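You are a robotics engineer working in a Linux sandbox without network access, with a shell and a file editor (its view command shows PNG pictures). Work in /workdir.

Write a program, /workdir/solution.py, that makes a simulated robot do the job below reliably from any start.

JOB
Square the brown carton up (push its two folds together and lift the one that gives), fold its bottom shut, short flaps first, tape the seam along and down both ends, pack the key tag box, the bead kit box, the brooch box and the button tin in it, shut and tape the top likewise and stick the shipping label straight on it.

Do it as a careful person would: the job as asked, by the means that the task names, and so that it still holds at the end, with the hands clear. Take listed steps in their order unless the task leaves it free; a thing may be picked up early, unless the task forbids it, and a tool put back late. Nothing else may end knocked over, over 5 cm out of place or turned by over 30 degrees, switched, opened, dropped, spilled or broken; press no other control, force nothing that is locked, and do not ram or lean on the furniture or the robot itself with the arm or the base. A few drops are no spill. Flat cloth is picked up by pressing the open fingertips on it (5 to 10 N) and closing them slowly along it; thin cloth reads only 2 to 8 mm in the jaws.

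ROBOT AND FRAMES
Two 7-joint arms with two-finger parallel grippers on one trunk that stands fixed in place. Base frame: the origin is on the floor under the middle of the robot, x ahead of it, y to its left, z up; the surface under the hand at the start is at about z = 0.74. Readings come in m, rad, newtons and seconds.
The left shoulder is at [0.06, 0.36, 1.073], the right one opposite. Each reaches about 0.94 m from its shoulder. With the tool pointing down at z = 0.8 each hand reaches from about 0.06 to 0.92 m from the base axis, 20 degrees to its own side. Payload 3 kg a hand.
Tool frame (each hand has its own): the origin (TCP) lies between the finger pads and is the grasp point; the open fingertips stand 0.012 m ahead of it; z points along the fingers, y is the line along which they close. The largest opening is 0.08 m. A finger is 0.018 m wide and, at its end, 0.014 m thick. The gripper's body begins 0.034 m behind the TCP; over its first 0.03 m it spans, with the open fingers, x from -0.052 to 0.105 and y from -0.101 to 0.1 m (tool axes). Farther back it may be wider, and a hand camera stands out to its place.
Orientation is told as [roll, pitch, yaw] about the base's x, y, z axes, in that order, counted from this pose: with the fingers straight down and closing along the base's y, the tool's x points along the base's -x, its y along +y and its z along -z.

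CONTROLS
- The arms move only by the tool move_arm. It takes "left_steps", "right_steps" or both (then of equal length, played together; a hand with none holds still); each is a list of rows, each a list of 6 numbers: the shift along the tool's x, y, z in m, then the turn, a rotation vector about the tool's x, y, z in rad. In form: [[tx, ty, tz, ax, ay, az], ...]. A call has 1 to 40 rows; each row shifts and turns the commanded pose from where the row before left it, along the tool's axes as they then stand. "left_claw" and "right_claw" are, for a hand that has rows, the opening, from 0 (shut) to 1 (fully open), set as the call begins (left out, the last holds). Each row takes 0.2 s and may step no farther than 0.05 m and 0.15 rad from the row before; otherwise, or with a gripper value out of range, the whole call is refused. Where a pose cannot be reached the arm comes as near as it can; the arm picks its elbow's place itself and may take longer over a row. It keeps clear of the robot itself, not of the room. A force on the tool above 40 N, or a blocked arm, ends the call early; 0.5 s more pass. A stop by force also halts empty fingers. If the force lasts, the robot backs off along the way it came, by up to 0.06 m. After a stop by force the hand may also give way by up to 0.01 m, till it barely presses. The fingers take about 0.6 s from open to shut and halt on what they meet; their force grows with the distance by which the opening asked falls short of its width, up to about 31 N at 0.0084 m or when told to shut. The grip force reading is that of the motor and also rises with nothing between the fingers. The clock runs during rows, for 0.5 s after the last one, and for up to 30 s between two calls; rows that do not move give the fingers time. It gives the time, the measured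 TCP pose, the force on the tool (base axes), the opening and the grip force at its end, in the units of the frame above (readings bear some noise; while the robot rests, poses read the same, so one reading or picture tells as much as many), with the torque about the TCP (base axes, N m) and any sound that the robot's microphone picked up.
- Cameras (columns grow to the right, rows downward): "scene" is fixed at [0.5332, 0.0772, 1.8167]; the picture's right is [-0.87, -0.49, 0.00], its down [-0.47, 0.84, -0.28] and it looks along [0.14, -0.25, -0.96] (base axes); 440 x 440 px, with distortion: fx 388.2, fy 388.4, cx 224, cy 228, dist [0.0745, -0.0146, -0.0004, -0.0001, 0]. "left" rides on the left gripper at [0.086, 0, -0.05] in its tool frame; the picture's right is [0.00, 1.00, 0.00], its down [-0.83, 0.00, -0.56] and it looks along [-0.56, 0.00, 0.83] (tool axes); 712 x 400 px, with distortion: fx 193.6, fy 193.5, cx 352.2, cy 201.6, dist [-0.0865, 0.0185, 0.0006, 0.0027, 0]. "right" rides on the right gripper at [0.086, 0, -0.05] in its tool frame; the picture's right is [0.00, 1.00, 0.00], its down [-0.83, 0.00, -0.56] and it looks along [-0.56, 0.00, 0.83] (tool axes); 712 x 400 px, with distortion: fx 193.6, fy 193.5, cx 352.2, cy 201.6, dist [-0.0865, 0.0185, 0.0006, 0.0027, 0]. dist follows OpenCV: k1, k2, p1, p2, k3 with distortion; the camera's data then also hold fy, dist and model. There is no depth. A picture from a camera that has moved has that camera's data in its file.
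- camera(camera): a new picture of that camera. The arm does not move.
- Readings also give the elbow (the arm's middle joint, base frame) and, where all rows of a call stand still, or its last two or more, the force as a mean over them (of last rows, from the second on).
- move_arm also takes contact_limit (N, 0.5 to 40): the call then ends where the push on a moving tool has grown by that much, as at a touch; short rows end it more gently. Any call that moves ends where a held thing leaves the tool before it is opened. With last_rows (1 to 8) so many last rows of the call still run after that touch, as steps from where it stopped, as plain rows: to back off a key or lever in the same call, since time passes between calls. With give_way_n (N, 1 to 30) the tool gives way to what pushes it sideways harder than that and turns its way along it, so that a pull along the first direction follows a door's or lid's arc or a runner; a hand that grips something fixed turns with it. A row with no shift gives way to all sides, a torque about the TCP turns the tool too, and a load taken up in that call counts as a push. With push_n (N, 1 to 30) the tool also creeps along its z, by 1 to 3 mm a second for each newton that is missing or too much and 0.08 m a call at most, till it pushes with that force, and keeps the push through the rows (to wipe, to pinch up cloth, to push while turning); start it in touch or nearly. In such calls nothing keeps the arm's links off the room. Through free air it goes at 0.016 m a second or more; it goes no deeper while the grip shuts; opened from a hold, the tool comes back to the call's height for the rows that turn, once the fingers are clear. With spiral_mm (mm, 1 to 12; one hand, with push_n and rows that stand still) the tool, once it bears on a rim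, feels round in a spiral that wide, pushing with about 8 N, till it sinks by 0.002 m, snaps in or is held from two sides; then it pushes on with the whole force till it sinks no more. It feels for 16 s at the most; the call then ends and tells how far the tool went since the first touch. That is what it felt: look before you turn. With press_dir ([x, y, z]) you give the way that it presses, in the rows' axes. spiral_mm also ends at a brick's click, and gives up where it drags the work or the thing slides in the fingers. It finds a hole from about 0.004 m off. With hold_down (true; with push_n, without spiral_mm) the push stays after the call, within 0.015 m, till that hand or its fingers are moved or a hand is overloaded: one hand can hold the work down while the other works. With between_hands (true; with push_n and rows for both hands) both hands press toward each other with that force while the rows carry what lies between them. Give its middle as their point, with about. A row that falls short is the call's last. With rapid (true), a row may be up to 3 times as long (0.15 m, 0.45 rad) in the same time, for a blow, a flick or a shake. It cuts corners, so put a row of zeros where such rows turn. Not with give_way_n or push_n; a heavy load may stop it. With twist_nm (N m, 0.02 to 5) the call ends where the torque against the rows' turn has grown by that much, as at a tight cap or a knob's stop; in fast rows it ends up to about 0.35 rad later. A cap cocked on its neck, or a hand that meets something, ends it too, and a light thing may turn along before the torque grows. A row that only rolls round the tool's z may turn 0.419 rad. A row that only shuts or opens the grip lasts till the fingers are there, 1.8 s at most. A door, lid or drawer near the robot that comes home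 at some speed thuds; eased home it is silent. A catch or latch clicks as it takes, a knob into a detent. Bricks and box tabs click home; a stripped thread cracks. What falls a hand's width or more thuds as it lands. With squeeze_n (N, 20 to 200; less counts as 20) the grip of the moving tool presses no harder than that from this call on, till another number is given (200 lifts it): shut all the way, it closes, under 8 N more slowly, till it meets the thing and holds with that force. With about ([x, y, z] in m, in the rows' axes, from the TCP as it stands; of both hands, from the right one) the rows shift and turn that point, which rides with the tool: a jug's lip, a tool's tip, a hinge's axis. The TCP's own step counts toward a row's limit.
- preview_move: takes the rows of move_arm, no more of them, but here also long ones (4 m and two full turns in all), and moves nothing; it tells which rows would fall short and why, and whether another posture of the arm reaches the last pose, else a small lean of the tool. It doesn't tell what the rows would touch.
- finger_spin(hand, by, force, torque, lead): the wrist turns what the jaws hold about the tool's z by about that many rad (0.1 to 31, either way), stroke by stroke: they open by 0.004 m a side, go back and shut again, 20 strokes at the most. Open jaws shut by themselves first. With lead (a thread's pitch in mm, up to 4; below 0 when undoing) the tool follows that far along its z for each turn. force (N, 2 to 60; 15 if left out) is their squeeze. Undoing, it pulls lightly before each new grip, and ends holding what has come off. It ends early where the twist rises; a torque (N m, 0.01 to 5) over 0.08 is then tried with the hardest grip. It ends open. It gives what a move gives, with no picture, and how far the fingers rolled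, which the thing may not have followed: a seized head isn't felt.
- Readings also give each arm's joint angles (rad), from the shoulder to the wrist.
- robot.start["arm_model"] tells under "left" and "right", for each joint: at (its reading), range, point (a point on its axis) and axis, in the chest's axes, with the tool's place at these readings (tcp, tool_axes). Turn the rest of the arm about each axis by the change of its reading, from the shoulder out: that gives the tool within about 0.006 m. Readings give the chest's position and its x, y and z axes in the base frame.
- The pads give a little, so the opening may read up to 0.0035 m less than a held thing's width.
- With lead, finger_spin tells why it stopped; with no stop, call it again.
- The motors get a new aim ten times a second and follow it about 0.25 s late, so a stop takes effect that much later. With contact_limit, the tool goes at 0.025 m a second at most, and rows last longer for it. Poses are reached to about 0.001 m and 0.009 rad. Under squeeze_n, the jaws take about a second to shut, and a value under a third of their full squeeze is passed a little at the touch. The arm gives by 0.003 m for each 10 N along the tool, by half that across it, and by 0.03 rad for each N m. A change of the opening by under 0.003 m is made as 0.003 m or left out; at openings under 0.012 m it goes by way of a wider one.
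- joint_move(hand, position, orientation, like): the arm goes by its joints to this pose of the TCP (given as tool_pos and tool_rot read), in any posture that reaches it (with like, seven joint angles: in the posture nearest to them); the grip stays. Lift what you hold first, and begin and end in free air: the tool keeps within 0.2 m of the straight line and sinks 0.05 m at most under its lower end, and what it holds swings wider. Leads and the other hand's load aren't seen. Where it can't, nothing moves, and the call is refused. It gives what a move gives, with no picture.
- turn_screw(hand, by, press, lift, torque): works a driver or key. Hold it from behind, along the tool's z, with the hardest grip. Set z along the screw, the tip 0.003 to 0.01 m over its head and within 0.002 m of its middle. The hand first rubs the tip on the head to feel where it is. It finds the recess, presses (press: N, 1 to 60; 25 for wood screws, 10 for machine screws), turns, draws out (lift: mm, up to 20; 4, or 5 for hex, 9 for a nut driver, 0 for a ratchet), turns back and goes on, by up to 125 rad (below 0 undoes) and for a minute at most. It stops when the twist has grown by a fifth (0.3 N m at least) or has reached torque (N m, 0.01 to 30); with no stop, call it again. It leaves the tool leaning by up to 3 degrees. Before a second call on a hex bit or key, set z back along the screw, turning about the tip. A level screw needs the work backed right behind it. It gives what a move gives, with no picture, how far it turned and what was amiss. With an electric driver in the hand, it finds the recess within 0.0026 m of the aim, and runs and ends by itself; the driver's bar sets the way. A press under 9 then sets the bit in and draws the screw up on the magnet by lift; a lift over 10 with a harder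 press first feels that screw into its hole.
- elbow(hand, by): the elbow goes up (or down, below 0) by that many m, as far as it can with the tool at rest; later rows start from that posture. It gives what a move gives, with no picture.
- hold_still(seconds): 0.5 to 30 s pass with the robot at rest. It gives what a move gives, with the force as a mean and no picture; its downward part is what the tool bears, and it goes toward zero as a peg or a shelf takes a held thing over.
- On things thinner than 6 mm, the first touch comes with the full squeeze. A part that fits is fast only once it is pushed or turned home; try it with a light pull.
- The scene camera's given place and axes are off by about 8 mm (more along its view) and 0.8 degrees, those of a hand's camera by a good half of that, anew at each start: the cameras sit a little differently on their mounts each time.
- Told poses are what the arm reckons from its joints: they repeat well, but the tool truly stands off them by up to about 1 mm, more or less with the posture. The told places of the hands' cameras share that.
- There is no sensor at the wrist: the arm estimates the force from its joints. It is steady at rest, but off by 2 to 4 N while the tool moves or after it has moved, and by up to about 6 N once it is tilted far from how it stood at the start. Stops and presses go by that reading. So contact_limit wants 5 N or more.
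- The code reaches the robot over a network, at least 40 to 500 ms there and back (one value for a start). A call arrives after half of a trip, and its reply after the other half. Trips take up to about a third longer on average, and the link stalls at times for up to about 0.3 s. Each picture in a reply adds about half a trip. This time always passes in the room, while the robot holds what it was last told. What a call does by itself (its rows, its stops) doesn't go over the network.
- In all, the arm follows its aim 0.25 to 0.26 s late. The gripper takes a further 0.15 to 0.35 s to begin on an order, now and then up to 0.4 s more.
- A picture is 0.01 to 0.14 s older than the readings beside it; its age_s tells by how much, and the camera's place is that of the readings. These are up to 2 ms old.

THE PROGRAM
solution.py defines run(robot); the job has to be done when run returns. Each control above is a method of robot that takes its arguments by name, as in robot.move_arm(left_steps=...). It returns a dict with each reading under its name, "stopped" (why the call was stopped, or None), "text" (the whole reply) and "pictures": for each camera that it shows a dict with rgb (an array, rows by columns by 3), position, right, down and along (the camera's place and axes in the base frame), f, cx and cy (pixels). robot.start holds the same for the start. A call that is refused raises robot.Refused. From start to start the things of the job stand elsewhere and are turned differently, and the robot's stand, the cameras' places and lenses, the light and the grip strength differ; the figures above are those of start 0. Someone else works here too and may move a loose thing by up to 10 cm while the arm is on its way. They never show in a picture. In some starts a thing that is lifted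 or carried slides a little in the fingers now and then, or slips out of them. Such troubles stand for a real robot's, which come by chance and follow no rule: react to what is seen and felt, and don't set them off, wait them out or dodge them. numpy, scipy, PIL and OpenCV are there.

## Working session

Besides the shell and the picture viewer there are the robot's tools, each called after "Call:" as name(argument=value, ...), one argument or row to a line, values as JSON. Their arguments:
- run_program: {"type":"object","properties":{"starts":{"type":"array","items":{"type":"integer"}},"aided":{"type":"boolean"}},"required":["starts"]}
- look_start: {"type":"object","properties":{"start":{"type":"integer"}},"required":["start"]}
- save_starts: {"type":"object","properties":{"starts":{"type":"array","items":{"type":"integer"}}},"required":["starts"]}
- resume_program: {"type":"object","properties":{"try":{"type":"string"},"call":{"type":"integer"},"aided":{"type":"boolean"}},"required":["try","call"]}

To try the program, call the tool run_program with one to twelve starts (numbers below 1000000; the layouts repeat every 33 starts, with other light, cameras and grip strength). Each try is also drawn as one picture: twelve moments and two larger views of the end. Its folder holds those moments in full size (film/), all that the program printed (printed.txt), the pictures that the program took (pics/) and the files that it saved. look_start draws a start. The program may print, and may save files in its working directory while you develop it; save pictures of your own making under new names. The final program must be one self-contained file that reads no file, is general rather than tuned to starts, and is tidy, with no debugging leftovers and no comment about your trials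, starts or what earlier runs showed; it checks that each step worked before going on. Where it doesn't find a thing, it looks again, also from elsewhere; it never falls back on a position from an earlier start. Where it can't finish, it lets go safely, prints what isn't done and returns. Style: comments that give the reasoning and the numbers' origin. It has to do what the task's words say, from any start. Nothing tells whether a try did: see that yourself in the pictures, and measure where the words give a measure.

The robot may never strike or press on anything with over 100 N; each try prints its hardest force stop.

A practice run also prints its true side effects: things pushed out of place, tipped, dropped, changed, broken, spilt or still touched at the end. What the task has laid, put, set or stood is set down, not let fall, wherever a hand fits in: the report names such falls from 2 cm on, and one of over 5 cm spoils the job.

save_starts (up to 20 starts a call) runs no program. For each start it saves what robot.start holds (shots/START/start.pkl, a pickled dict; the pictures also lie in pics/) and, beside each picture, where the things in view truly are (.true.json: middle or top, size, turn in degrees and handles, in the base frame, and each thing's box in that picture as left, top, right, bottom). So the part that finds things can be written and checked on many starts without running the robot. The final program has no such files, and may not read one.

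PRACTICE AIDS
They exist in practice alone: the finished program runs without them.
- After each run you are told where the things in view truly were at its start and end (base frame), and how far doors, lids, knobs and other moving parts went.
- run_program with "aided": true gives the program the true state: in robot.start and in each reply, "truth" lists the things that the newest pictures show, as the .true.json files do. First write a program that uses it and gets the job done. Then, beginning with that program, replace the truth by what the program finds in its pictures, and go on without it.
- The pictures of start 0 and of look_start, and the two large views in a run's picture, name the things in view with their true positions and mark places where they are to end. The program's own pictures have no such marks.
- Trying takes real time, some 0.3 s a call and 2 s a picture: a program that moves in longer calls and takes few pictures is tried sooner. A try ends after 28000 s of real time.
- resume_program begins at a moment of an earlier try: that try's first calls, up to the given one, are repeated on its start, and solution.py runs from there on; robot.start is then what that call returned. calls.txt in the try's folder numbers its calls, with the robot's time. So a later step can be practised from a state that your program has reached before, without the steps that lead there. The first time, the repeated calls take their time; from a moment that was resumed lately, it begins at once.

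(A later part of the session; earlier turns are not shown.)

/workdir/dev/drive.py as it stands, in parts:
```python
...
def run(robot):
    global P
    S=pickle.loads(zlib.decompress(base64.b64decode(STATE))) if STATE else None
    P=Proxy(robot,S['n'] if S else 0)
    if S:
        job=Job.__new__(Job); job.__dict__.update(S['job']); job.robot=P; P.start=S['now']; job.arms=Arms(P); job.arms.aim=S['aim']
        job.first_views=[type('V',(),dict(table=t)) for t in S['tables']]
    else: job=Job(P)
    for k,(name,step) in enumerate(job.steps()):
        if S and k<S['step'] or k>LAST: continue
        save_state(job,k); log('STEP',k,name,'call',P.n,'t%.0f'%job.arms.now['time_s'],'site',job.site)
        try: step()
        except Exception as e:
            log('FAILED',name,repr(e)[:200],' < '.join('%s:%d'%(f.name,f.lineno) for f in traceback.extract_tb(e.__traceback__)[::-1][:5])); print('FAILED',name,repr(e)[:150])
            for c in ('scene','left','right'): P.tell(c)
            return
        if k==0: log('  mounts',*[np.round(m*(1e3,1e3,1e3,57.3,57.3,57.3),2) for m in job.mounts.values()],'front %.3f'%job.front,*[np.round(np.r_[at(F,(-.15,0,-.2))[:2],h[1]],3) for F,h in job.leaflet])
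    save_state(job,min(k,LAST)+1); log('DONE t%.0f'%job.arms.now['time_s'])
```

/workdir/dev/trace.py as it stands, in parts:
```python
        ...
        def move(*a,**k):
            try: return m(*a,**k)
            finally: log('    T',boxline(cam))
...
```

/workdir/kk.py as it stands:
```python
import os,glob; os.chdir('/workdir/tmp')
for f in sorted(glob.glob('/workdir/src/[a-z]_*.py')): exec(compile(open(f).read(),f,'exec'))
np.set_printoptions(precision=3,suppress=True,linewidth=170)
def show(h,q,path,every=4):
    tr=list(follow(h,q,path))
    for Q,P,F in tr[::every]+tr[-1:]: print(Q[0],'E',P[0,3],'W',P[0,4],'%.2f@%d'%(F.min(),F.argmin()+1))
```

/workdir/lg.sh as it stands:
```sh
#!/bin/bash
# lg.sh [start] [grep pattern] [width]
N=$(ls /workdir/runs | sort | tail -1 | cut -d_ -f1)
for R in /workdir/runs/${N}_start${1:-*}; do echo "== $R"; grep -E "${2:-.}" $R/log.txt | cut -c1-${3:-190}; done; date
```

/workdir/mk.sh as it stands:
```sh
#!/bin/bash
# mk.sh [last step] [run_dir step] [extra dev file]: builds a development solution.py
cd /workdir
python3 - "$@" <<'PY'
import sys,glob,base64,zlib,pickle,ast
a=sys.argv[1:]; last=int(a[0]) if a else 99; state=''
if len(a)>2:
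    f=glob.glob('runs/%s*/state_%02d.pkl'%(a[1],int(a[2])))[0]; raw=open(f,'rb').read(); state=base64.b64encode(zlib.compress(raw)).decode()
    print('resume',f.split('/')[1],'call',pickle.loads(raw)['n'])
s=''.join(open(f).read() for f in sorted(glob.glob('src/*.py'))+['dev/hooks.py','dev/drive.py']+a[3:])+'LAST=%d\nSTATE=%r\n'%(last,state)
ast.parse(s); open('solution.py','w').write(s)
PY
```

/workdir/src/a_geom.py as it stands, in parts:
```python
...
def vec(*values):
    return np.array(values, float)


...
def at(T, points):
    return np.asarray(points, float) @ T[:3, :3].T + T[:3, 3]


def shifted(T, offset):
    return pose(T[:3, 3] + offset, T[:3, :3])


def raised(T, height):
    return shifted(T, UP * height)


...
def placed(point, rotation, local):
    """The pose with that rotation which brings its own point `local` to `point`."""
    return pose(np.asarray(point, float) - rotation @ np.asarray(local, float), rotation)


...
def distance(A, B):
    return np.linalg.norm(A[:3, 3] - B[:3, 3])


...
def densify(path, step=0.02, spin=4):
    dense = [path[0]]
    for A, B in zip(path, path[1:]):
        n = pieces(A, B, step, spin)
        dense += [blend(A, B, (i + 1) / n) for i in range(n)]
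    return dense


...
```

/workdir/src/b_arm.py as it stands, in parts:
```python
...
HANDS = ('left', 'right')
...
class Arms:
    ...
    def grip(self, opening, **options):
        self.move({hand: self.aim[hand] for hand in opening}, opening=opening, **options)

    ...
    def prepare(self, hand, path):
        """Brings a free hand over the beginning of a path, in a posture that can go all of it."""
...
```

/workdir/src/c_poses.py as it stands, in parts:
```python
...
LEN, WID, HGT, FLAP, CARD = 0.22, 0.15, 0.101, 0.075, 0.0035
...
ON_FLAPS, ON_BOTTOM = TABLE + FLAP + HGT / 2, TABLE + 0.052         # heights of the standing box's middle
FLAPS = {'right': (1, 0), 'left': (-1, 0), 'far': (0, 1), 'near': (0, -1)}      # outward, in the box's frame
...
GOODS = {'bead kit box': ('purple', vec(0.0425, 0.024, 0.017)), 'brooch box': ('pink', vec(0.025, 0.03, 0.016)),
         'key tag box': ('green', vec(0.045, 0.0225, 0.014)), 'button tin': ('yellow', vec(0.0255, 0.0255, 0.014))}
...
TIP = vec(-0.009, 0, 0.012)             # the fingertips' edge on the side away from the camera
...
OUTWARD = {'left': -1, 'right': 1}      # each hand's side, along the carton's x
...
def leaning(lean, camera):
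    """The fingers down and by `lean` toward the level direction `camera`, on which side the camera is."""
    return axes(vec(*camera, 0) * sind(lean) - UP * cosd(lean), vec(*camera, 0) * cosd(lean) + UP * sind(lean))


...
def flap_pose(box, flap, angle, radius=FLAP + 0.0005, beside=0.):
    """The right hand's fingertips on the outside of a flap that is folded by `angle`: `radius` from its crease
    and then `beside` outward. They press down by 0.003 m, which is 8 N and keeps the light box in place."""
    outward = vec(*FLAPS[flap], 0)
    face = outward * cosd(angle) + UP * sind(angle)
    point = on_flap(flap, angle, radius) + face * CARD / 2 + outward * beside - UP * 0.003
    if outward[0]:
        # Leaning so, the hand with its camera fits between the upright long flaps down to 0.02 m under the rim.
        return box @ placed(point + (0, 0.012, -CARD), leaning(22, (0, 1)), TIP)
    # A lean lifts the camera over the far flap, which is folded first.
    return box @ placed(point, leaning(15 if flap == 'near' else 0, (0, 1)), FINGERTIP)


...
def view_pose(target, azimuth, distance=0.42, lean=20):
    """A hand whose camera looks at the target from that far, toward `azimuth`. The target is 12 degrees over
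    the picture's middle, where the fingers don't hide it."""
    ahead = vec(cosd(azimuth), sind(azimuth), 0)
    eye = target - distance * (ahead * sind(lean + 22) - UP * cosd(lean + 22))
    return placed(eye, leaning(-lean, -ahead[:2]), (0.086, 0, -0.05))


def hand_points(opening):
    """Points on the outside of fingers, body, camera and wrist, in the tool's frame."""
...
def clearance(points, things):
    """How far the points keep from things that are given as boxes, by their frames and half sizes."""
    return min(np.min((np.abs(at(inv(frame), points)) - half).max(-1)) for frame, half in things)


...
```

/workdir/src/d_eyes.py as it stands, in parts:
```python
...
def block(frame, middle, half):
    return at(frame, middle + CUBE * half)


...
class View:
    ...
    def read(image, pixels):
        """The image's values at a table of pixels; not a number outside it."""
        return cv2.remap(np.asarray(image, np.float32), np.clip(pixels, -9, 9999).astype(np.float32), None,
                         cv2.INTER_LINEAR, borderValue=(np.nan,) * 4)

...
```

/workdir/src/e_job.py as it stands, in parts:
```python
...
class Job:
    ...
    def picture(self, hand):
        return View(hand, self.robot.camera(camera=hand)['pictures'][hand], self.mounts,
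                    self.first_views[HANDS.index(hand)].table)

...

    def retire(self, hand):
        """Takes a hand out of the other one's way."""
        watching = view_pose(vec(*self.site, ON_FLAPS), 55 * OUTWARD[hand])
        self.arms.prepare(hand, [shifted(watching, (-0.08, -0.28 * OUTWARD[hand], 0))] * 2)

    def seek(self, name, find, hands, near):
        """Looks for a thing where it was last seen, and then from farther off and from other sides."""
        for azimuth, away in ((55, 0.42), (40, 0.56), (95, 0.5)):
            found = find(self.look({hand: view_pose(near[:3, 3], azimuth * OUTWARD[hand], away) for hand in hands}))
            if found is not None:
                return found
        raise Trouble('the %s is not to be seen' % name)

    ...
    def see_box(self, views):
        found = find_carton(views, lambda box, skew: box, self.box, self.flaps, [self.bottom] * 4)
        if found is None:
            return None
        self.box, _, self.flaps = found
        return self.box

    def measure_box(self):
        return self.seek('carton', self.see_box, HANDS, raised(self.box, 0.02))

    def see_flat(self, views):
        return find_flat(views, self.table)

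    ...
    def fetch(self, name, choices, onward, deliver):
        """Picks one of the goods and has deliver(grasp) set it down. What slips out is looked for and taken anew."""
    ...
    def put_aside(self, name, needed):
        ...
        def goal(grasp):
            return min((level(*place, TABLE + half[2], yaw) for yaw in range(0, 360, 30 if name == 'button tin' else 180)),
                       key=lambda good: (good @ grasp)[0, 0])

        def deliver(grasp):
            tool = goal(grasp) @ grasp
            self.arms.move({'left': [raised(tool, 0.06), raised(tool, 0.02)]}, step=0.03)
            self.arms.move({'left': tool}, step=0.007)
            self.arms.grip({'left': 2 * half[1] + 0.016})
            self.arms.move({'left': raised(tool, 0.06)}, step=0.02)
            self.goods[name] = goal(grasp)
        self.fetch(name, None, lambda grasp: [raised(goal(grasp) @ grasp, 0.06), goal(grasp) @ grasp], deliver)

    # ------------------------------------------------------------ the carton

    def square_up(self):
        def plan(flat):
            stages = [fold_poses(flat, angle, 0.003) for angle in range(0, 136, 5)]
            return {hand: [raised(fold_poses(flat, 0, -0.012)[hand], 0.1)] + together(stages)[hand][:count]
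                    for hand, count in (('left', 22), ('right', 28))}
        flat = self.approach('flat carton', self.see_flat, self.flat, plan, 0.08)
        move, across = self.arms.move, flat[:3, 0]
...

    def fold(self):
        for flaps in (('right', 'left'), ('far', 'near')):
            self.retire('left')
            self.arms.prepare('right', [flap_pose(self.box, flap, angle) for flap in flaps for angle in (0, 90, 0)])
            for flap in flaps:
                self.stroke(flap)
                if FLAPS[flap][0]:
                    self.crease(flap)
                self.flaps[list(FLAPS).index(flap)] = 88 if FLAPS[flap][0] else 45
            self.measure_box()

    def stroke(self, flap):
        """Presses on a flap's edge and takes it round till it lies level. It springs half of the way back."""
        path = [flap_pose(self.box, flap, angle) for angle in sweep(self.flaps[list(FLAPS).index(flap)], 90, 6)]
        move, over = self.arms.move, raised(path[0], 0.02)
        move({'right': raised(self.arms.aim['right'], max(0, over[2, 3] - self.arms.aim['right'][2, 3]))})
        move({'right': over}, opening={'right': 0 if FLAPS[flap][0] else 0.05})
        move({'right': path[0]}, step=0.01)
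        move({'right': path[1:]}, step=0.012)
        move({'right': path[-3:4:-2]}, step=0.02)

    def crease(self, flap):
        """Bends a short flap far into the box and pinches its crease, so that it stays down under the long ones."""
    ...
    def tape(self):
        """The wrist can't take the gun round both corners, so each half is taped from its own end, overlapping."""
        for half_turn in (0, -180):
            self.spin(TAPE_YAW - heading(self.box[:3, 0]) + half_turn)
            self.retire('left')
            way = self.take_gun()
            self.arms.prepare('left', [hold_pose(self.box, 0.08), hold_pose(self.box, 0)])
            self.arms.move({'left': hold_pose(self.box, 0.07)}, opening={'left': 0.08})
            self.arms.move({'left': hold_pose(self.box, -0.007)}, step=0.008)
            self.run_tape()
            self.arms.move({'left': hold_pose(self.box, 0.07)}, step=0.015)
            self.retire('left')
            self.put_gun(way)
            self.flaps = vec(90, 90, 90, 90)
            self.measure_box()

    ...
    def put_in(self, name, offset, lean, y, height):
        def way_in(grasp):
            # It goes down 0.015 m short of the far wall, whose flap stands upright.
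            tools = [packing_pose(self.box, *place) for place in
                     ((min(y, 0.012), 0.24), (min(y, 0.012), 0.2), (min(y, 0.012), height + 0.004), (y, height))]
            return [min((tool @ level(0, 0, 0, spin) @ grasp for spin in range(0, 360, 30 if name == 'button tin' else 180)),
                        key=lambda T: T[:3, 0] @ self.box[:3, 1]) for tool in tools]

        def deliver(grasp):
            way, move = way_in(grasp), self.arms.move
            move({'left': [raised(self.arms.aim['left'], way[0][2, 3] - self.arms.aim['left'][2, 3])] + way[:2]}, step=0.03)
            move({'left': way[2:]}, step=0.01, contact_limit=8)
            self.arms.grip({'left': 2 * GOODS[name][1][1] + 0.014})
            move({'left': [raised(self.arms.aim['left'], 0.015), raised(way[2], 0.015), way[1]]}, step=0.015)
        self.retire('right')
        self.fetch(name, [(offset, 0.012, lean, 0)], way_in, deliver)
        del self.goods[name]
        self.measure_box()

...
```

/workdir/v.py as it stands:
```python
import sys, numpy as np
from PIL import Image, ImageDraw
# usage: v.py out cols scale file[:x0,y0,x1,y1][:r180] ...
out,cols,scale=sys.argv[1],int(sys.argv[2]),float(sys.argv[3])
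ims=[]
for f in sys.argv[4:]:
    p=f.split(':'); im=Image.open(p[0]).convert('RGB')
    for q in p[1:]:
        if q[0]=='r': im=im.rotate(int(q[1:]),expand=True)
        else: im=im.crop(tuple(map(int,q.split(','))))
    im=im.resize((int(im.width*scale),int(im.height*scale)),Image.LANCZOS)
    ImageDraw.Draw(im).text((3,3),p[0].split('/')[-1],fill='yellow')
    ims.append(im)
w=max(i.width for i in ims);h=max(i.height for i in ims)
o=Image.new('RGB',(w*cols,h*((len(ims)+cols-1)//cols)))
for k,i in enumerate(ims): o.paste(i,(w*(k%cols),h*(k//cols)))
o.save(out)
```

```bash
cd /workdir && python3 - <<'EOF'
s=open('src/c_poses.py').read()
s=s.replace("placed(point + (0, 0.012, -CARD), leaning(22, (0, 1)), TIP)","placed(point + (0, 0.013, -CARD), leaning(24, (0, 1)), TIP)")
open('src/c_poses.py','w').write(s)
s=open('src/e_job.py').read()
old=s[s.index("    def retire(self"):s.index("    def seek(")]
new='''    def retire(self, hand):
        """Takes a hand out of the other one's way, to where its camera still has the site in view."""
        watching = shifted(view_pose(vec(*self.site, ON_FLAPS), 55 * OUTWARD[hand]), (-0.08, -0.28 * OUTWARD[hand], 0))
        if distance(self.arms.aim[hand], watching) > 0.01:
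            self.arms.prepare(hand, [watching] * 2)
            self.arms.grip({hand: 0.08})

'''
s=s.replace(old,new)
old=s[s.index("    def measure_box(self)"):s.index("    def see_flat")]
new='''    def measure_box(self, hands=HANDS):
        """The box is light and yields a little to every touch. A hand that is not named looks on from where it is."""
        def find(views):
            return self.see_box(views + [self.picture(hand) for hand in HANDS if hand not in hands])
        return self.seek('carton', find, hands, raised(self.box, 0.02))

'''
s=s.replace(old,new)
old=s[s.index("    def fold(self)"):s.index("    def stroke(")]
new='''    def fold(self):
        self.retire('left')
        for number, flap in enumerate(FLAPS):
            self.arms.prepare('right', [flap_pose(self.box, flap, angle) for angle in (0, 45, 90, 0)])
            self.stroke(flap)
            if FLAPS[flap][0]:
                self.crease(flap)
            self.flaps[number] = 88 if FLAPS[flap][0] else 45
            self.measure_box(['right'])

'''
s=s.replace(old,new)
s=s.replace("""        move({'right': raised(self.arms.aim['right'], max(0, over[2, 3] - self.arms.aim['right'][2, 3]))})
        move({'right': over}""","""        move({'right': over}""")
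old=s[s.index("        def deliver(grasp):\n            tool = goal(grasp)"):s.index("    # ------------------------------------------------------------ the carton")]
new='''        def deliver(grasp):
            # It is carried low, in case it slips, unless that takes it too near to the feeder.
            way = [raised(T, 0.06) for T in (self.goods[name], goal(grasp))]
            if min(clearance(np.vstack([block(T, 0, half), at(T @ grasp, hand_points(0.08))]), others)
                   for T in densify(way)) < 0.015:
                way = [raised(T, 0.05) for T in way]
            self.arms.move({'left': [T @ grasp for T in way] + [raised(goal(grasp) @ grasp, 0.02)]}, step=0.03)
            self.set_down(name, [raised(goal(grasp) @ grasp, -0.004)])
            self.arms.move({'left': raised(self.arms.aim['left'], 0.06)}, step=0.02)
            self.goods[name] = goal(grasp)
        self.fetch(name, None, lambda grasp: [raised(goal(grasp) @ grasp, 0.06), goal(grasp) @ grasp], deliver)

    def set_down(self, name, path):
        self.arms.move({'left': path}, step=0.003, contact_limit=6)
        self.arms.grip({'left': 2 * GOODS[name][1][1] + 0.014})

'''
s=s.replace(old,new)
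s=s.replace("""            move({'left': way[2:]}, step=0.01, contact_limit=8)
            self.arms.grip({'left': 2 * GOODS[name][1][1] + 0.014})
""","""            move({'left': raised(way[2], 0.03)}, step=0.015)
            self.set_down(name, way[2:])
""")
s=s.replace("""        del self.goods[name]
        self.measure_box()""","""        del self.goods[name]
        self.measure_box(['left'])""")
s=s.replace("""            self.flaps = vec(90, 90, 90, 90)
            self.measure_box()""","""            self.flaps = vec(90, 90, 90, 90)
            self.measure_box(['right'])""")
open('src/e_job.py','w').write(s)
s=open('dev/drive.py').read()
s=s.replace("job.robot=P;","job.robot=P; job.__dict__.setdefault('leaflet',[]);")
open('dev/drive.py','w').write(s)
EOF
./mk.sh 10 096_start0 6
```

```text
resume 096_start0 call 316
```

Call:
resume_program(
  try="096_start0",
  call=316,
  aided=true,
)

```text
start 0: the program ran to its end; ended at 756 s after 54 calls; force stops 0; side effects: order carton back top is still touched; picture: runs/098_start0/film.png
truly, at the start (base frame, m): brown carton middle [0.649, -0.188, 0.742], turned -71.0 degrees; key tag box middle [0.736, 0.196, 0.754], turned 87.0 degrees; brown carton inside top [0.607, -0.202, 0.818], turned -71.0 degrees; bead kit box middle [0.615, -0.005, 0.757], turned 81.0 degrees; brooch box middle [0.767, 0.011, 0.756], turned -52.0 degrees; button tin middle [0.624, 0.091, 0.754], turned 59.0 degrees; shipping label middle [0.886, 0.009, 0.815], turned -65.0 degrees; brown carton left bottom flap middle [0.557, -0.182, 0.748], turned to 0.0 degrees (shut 90.0, open 0.0); brown carton front bottom flap middle [0.565, -0.216, 0.742], turned to 0.0 degrees (shut 90.0, open 0.0);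 brown carton back bottom flap middle [0.613, -0.358, 0.751], turned to 0.0 degrees (shut 90.0, open 0.0); brown carton left wall middle [0.637, -0.154, 0.748], turned to 2.0 degrees (shut 90.0, open 0.0); brown carton back wall middle [0.697, -0.329, 0.751], turned to 178.0 degrees (shut 90.0, open 0.0); brown carton left top flap middle [0.718, -0.127, 0.748], turned to 0.0 degrees (shut 90.0, open 0.0); brown carton front top flap middle [0.733, -0.159, 0.742], turned to 0.0 degrees (shut 90.0, open 0.0); brown carton back top flap middle [0.781, -0.301, 0.751], turned to 0.0 degrees (shut 90.0, open 0.0); label feeder middle [0.91, 0.02, 0.777], turned -65.0 degrees
truly, at the end (base frame, m): brown carton middle [0.545, -0.115, 0.794], turned 93.0 degrees; key tag box middle [0.74, 0.2, 0.754], turned 0.0 degrees; bead kit box middle [0.704, 0.32, 0.757], turned 0.0 degrees; brooch box middle [0.593, 0.341, 0.756], turned -90.0 degrees; button tin middle [0.629, 0.24, 0.754], turned 23.0 degrees; shipping label middle [0.886, 0.009, 0.815], turned -65.0 degrees; brown carton back top flap middle [0.699, -0.106, 0.881], turned to 0.2 degrees (shut 90.0, open 0.0); brown carton left top flap middle [0.628, -0.222, 0.878], turned to 0.0 degrees (shut 90.0, open 0.0); brown carton back wall middle [0.699, -0.106, 0.792], turned to 90.4 degrees (shut 90.0, open 0.0); brown carton front top flap middle [0.546, -0.115, 0.882], turned to 0.3 degrees (shut 90.0, open 0.0); brown carton left wall middle [0.628, -0.222, 0.793], turned to 89.6 degrees (shut 90.0, open 0.0); brown carton right top flap middle [0.617, 0.001, 0.878], turned to -0.0 degrees (shut 90.0, open 0.0); brown carton back bottom flap middle [0.66, -0.108, 0.742], turned to 90.2 degrees (shut 90.0, open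 0.0); brown carton left bottom flap middle [0.625, -0.184, 0.746], turned to 89.9 degrees (shut 90.0, open 0.0); brown carton right wall middle [0.616, 0.001, 0.793], turned to 89.6 degrees (shut 90.0, open 0.0); brown carton front bottom flap middle [0.583, -0.113, 0.743], turned to 90.1 degrees (shut 90.0, open 0.0)
truly, parts that move: brown carton left bottom flap turns from 90 (shut) to 0 (open) degrees: 0 at the start, 0 to 147.8 on the way, 89.9 at the end; brown carton front bottom flap turns from 90 (shut) to 0 (open) degrees: 0 at the start, 0 to 90.3 on the way, 90.1 at the end; brown carton back bottom flap turns from 90 (shut) to 0 (open) degrees: 0 at the start, -1.5 to 90.3 on the way, 90.2 at the end; brown carton left wall turns from 90 (shut) to 0 (open) degrees: 2 at the start, 2 to 135 on the way, 89.6 at the end; brown carton back wall turns from 90 (shut) to 0 (open) degrees: 178 at the start, 45 to 178 on the way, 90.4 at the end; brown carton left top flap turns from 90 (shut) to 0 (open) degrees: 0 at the start, 0 to 0 on the way, 0 at the end; brown carton front top flap turns from 90 (shut) to 0 (open) degrees: 0 at the start, -0.9 to 1.7 on the way, 0.3 at the end; brown carton back top flap turns from 90 (shut) to 0 (open) degrees: 0 at the start, -0.4 to 1.7 on the way, 0.2 at the end
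FAILED packing Trouble('the left hand fell short')
```

```bash
cd /workdir && ./lg.sh 0 "SEE|STEP|FAIL|>>|REF|DONE|TRUTH" 170
```

```text
== /workdir/runs/098_start0
STEP 6 turning it over call 316 t640 site [0.62 -0.11]
  SEE#330 box at [0.621 -0.11 -87.066] skew 0 flaps [86 87 89 89] e 0.9 -0.7 0.9 s0.81 true z0.866 [90 90 90 90] walls [90 90 90]
  SEE#345 tube at [0.624 -0.111 -86.924] skew -1 flaps [0 0 3 -6] e 0.6 -0.4 -0.0 s0.66 true z0.819 [nan nan 90 -0] walls [90 90 90]
  SEE#358 box at [0.622 -0.111 -87.352] skew -1 flaps [3 3 -0 2] e 0.5 -1.0 -1.0 s0.74 true z0.792 [0 -0 -0 0] walls [90 90 90]
STEP 7 packing call 358 t738 site [0.62 -0.11]
FAILED packing Trouble('the left hand fell short') move:283 < prepare:322 < bend_near_flap:1361 < pack:1371 < run:1568
  TRUTH#368  bbf=90 btf=0 bw=90 ftf=0 lbf=90 ltf=0 lw=90 rtf=-0 rw=90 carton [0.545, -0.115, 0.794] yaw 93.0 tilt 90
  TRUTH#369  bbf=90 btf=0 bw=90 fbf=90 ftf=0 lbf=90 ltf=0 lw=90 rtf=-0 rw=90 carton [0.545, -0.115, 0.794] yaw 93.0 tilt 90
  TRUTH#370  bbf=90 btf=0 bw=90 fbf=90 ftf=0 lbf=90 ltf=0 lw=90 rtf=-0 rw=90 carton [0.545, -0.115, 0.794] yaw 93.0 tilt 90
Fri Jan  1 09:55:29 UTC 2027
```

```bash
cd /workdir && ./lg.sh 0 "^#" 170 | tail -11; grep -n "brace_pose\|opening_pose" dev/*.py tmp/*.py | head; cat dev/x7.py | cut -c1-220
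```

```text
#356 t738  L [0.515 0.039 1.107] F[0.1 1.4 -1.5] w0.0798 R [0.515 -0.259 1.107] F[-0.9 -1.2 -1] w0.0796 
#359 t740  L [0.435 0.319 1.161] F[0.6 0.6 -0.4] w0.0798 
#360 t741  L [0.435 0.319 1.161] F[0.1 1 -0.5] w0.0798 
#361 t746  R [0.668 -0.158 1.1] F[-1.6 -0.9 -0.3] w0.0796 
#362 t748  R [0.701 -0.148 0.933] F[-0.4 -1.7 -1.2] w0.0496 
#363 t749  R [0.701 -0.148 0.934] F[-0.4 -1.6 -1.2] w0.0496 
#364 t751  R [0.701 -0.148 0.931] F[0 -1.7 2.5] w0.0496 
#365 t752  R [0.702 -0.148 0.931] F[-0.5 -2.7 7.9] w0.0496 
#366 t753  R [0.702 -0.148 0.931] F[0.1 -3.8 13.3] w0.0496 
#367 t756  L [0.503 0.027 1.117] F[0.6 0.6 -0.2] w0.0798 
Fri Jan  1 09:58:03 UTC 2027
tmp/k5.py:13:    o['hold']=(fr('left',[[hold_pose(level(x,y,ON_BOTTOM,TAPE_YAW),0)]]),fr('right',[[brace_pose(B,0)]]))
tmp/k5.py:14:    o['lid']=(fr('left',[[opening_pose(B,a) for a in (0,-60,-125)]]),fr('left',[[raising_pose(B,a) for a in (-100,-40,30)]]))
tmp/k6.py:10:    o['hold']=(fr('left',[[hold_pose(B,0)]]),fr('right',[[brace_pose(B,0)]]))
tmp/k6.py:11:    o['lid']=(fr('left',[[opening_pose(B,a) for a in (0,-60,-125)]]),fr('left',[[raising_pose(B,a) for a in (-100,-40,50)]]))
def run(robot):
    r=Proxy(robot,229); b=Arms(r)
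    B=level(0.6265,-0.2025,0.866,-51.3)@pose((0,-0.03,TOP)); s=1
    try: b.move({'left':shifted(b.aim['left'],vec(-0.05,0.1,0.1))})
    except Trouble: pass
    R=lambda x,z: B@placed((x,0,z),axes((-sind(10),0,-cosd(10)),(1,0,0)),(0,0,0.012))
    b.prepare('right',[R(0.16,0.06),R(0.04,0),R(-0.05,0)]); b.move({'right':R(0.16,0.06)},opening={'right':0.04})
    arc=lambda a,p: label_pose(B,0.057-0.096*cosd(a),0.096*sind(a),p,s)
    b.move({'left':[raised(arc(50,42),0.05),raised(arc(50,42),0.01)]},step=0.02); lab(r,'over')
    b.move({'left':arc(50,42)},step=0.004); lab(r,'touch')
    b.move({'left':[arc(a,42) for a in (42,34,26)]},step=0.005); lab(r,'26')
    b.move({'left':[label_pose(B,-0.034,0.028,48,s),label_pose(B,-0.036,0.014,55,s)]},step=0.004); lab(r,'laid')
    b.move({'right':[R(0.04,0.03),R(0.04,0.005)]},step=0.012); log(feel(b,'right',-UP,7,0.0004,0.02)); lab(r,'pressed')
    b.grip({'left':0.012}); lab(r,'open')
    b.move({'left':label_pose(B,-0.07,0.02,55,s)},step=0.004); lab(r,'out')
    b.move({'left':label_pose(B,-0.15,0.1,55,s)},step=0.015); lab(r,'away')
```

```bash
cd /workdir && cat col.py | cut -c1-200; grep -n "^36[0-9]\|^5[0-9] " runs/098_start0/calls.txt | head -3; python3 v.py tmp/a.png 3 1.0 $(ls runs/098_start0/pics/*scene.png | tail -1) $(ls runs/098_start0/pics/*left.png | tail -1) $(ls runs/098_start0/pics/*right.png | tail -1)
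```

```text
exec(open('/workdir/kk.py').read())
HS=np.array([(0,y,-0.064,0.035) for y in (-0.07,-0.035,0,0.035,0.07)]+[(0.08,0,-0.075,0.03),(-0.02,0,-0.07,0.035),(0,0.03,-0.02,0.02),(0,-0.03,-0.02,0.02)])
def balls(hand,Q):
    """n x m x 4 spheres"""
    R,p,P,D=chain(hand,Q); out=[]
    def seg(a,b,r,n):
        for s in np.linspace(0,1,n): out.append(np.c_[a+(b-a)*s,np.full(len(a),r)])
    seg(P[:,0],P[:,2],0.065,5); seg(P[:,3],P[:,3],0.075,1)
    fz=D[:,4]*MIRROR[hand][4]
    seg(P[:,4]-fz*0.33,P[:,4],0.062,7)
    w=p-R[:,:,2]*0.207
    seg(w-R[:,:,2]*0.04,w+R[:,:,2]*0.09,0.05,4)
    for s in HS: out.append(np.c_[p+R@s[:3],np.full(len(p),s[3])])
    return np.stack(out,1)
GS=np.array([(a,-0.0165,0,0.018) for a in (-0.14,-0.11,-0.08,-0.05)]+[(0.038+0.03*cosd(t),0.007+0.03*sind(t),0,0.032) for t in range(0,360,60)]+[(0.125,-0.04,0,0.03)])
def gunballs(Ts,G):
    return np.array([np.c_[at(T@inv(G),GS[:,:3]),GS[:,3]] for T in Ts])
def gap(A,B):
    d=np.linalg.norm(A[...,:,None,:3]-B[...,None,:,:3],axis=-1)-A[...,:,None,3]-B[...,None,:,3]
    return d.min((-1,-2))
def track(h,q,path): return np.array([Q[0] for Q,_,_ in follow(h,q,path)]),densify(path)
def half_pass(B,G,l0=-54,l1=-20,l2=-5,lc=-64,xe=-0.045,depth=0.055):
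    g=lambda x,z,l:gun_pose(B,x,z,l,G)
    return [g(END+RR+0.04,TOP+0.08,l0),g(END+RR+0.02,TOP-depth,l0),g(END+RR,TOP-depth,l0),g(END+RR,TOP,l0)]+[g(END+RR*cosd(a),TOP+RR*sind(a),l0+(l1-l0)*a/90) for a in (30,60,90)]+[g(END-0.04,TOP+RR,l2
def hold_both(B,x,z,lean=40,yaw=-20):
    R=turn(UP,yaw)@axes(vec(sind(lean),0,-cosd(lean)),(0,0,1))
    return B@placed(vec(x,0,TOP+z),R,(-0.009,0,0.012))
50:50 85.0 s move_arm
51:51 86.3 s move_arm
52:52 90.0 s move_arm
```

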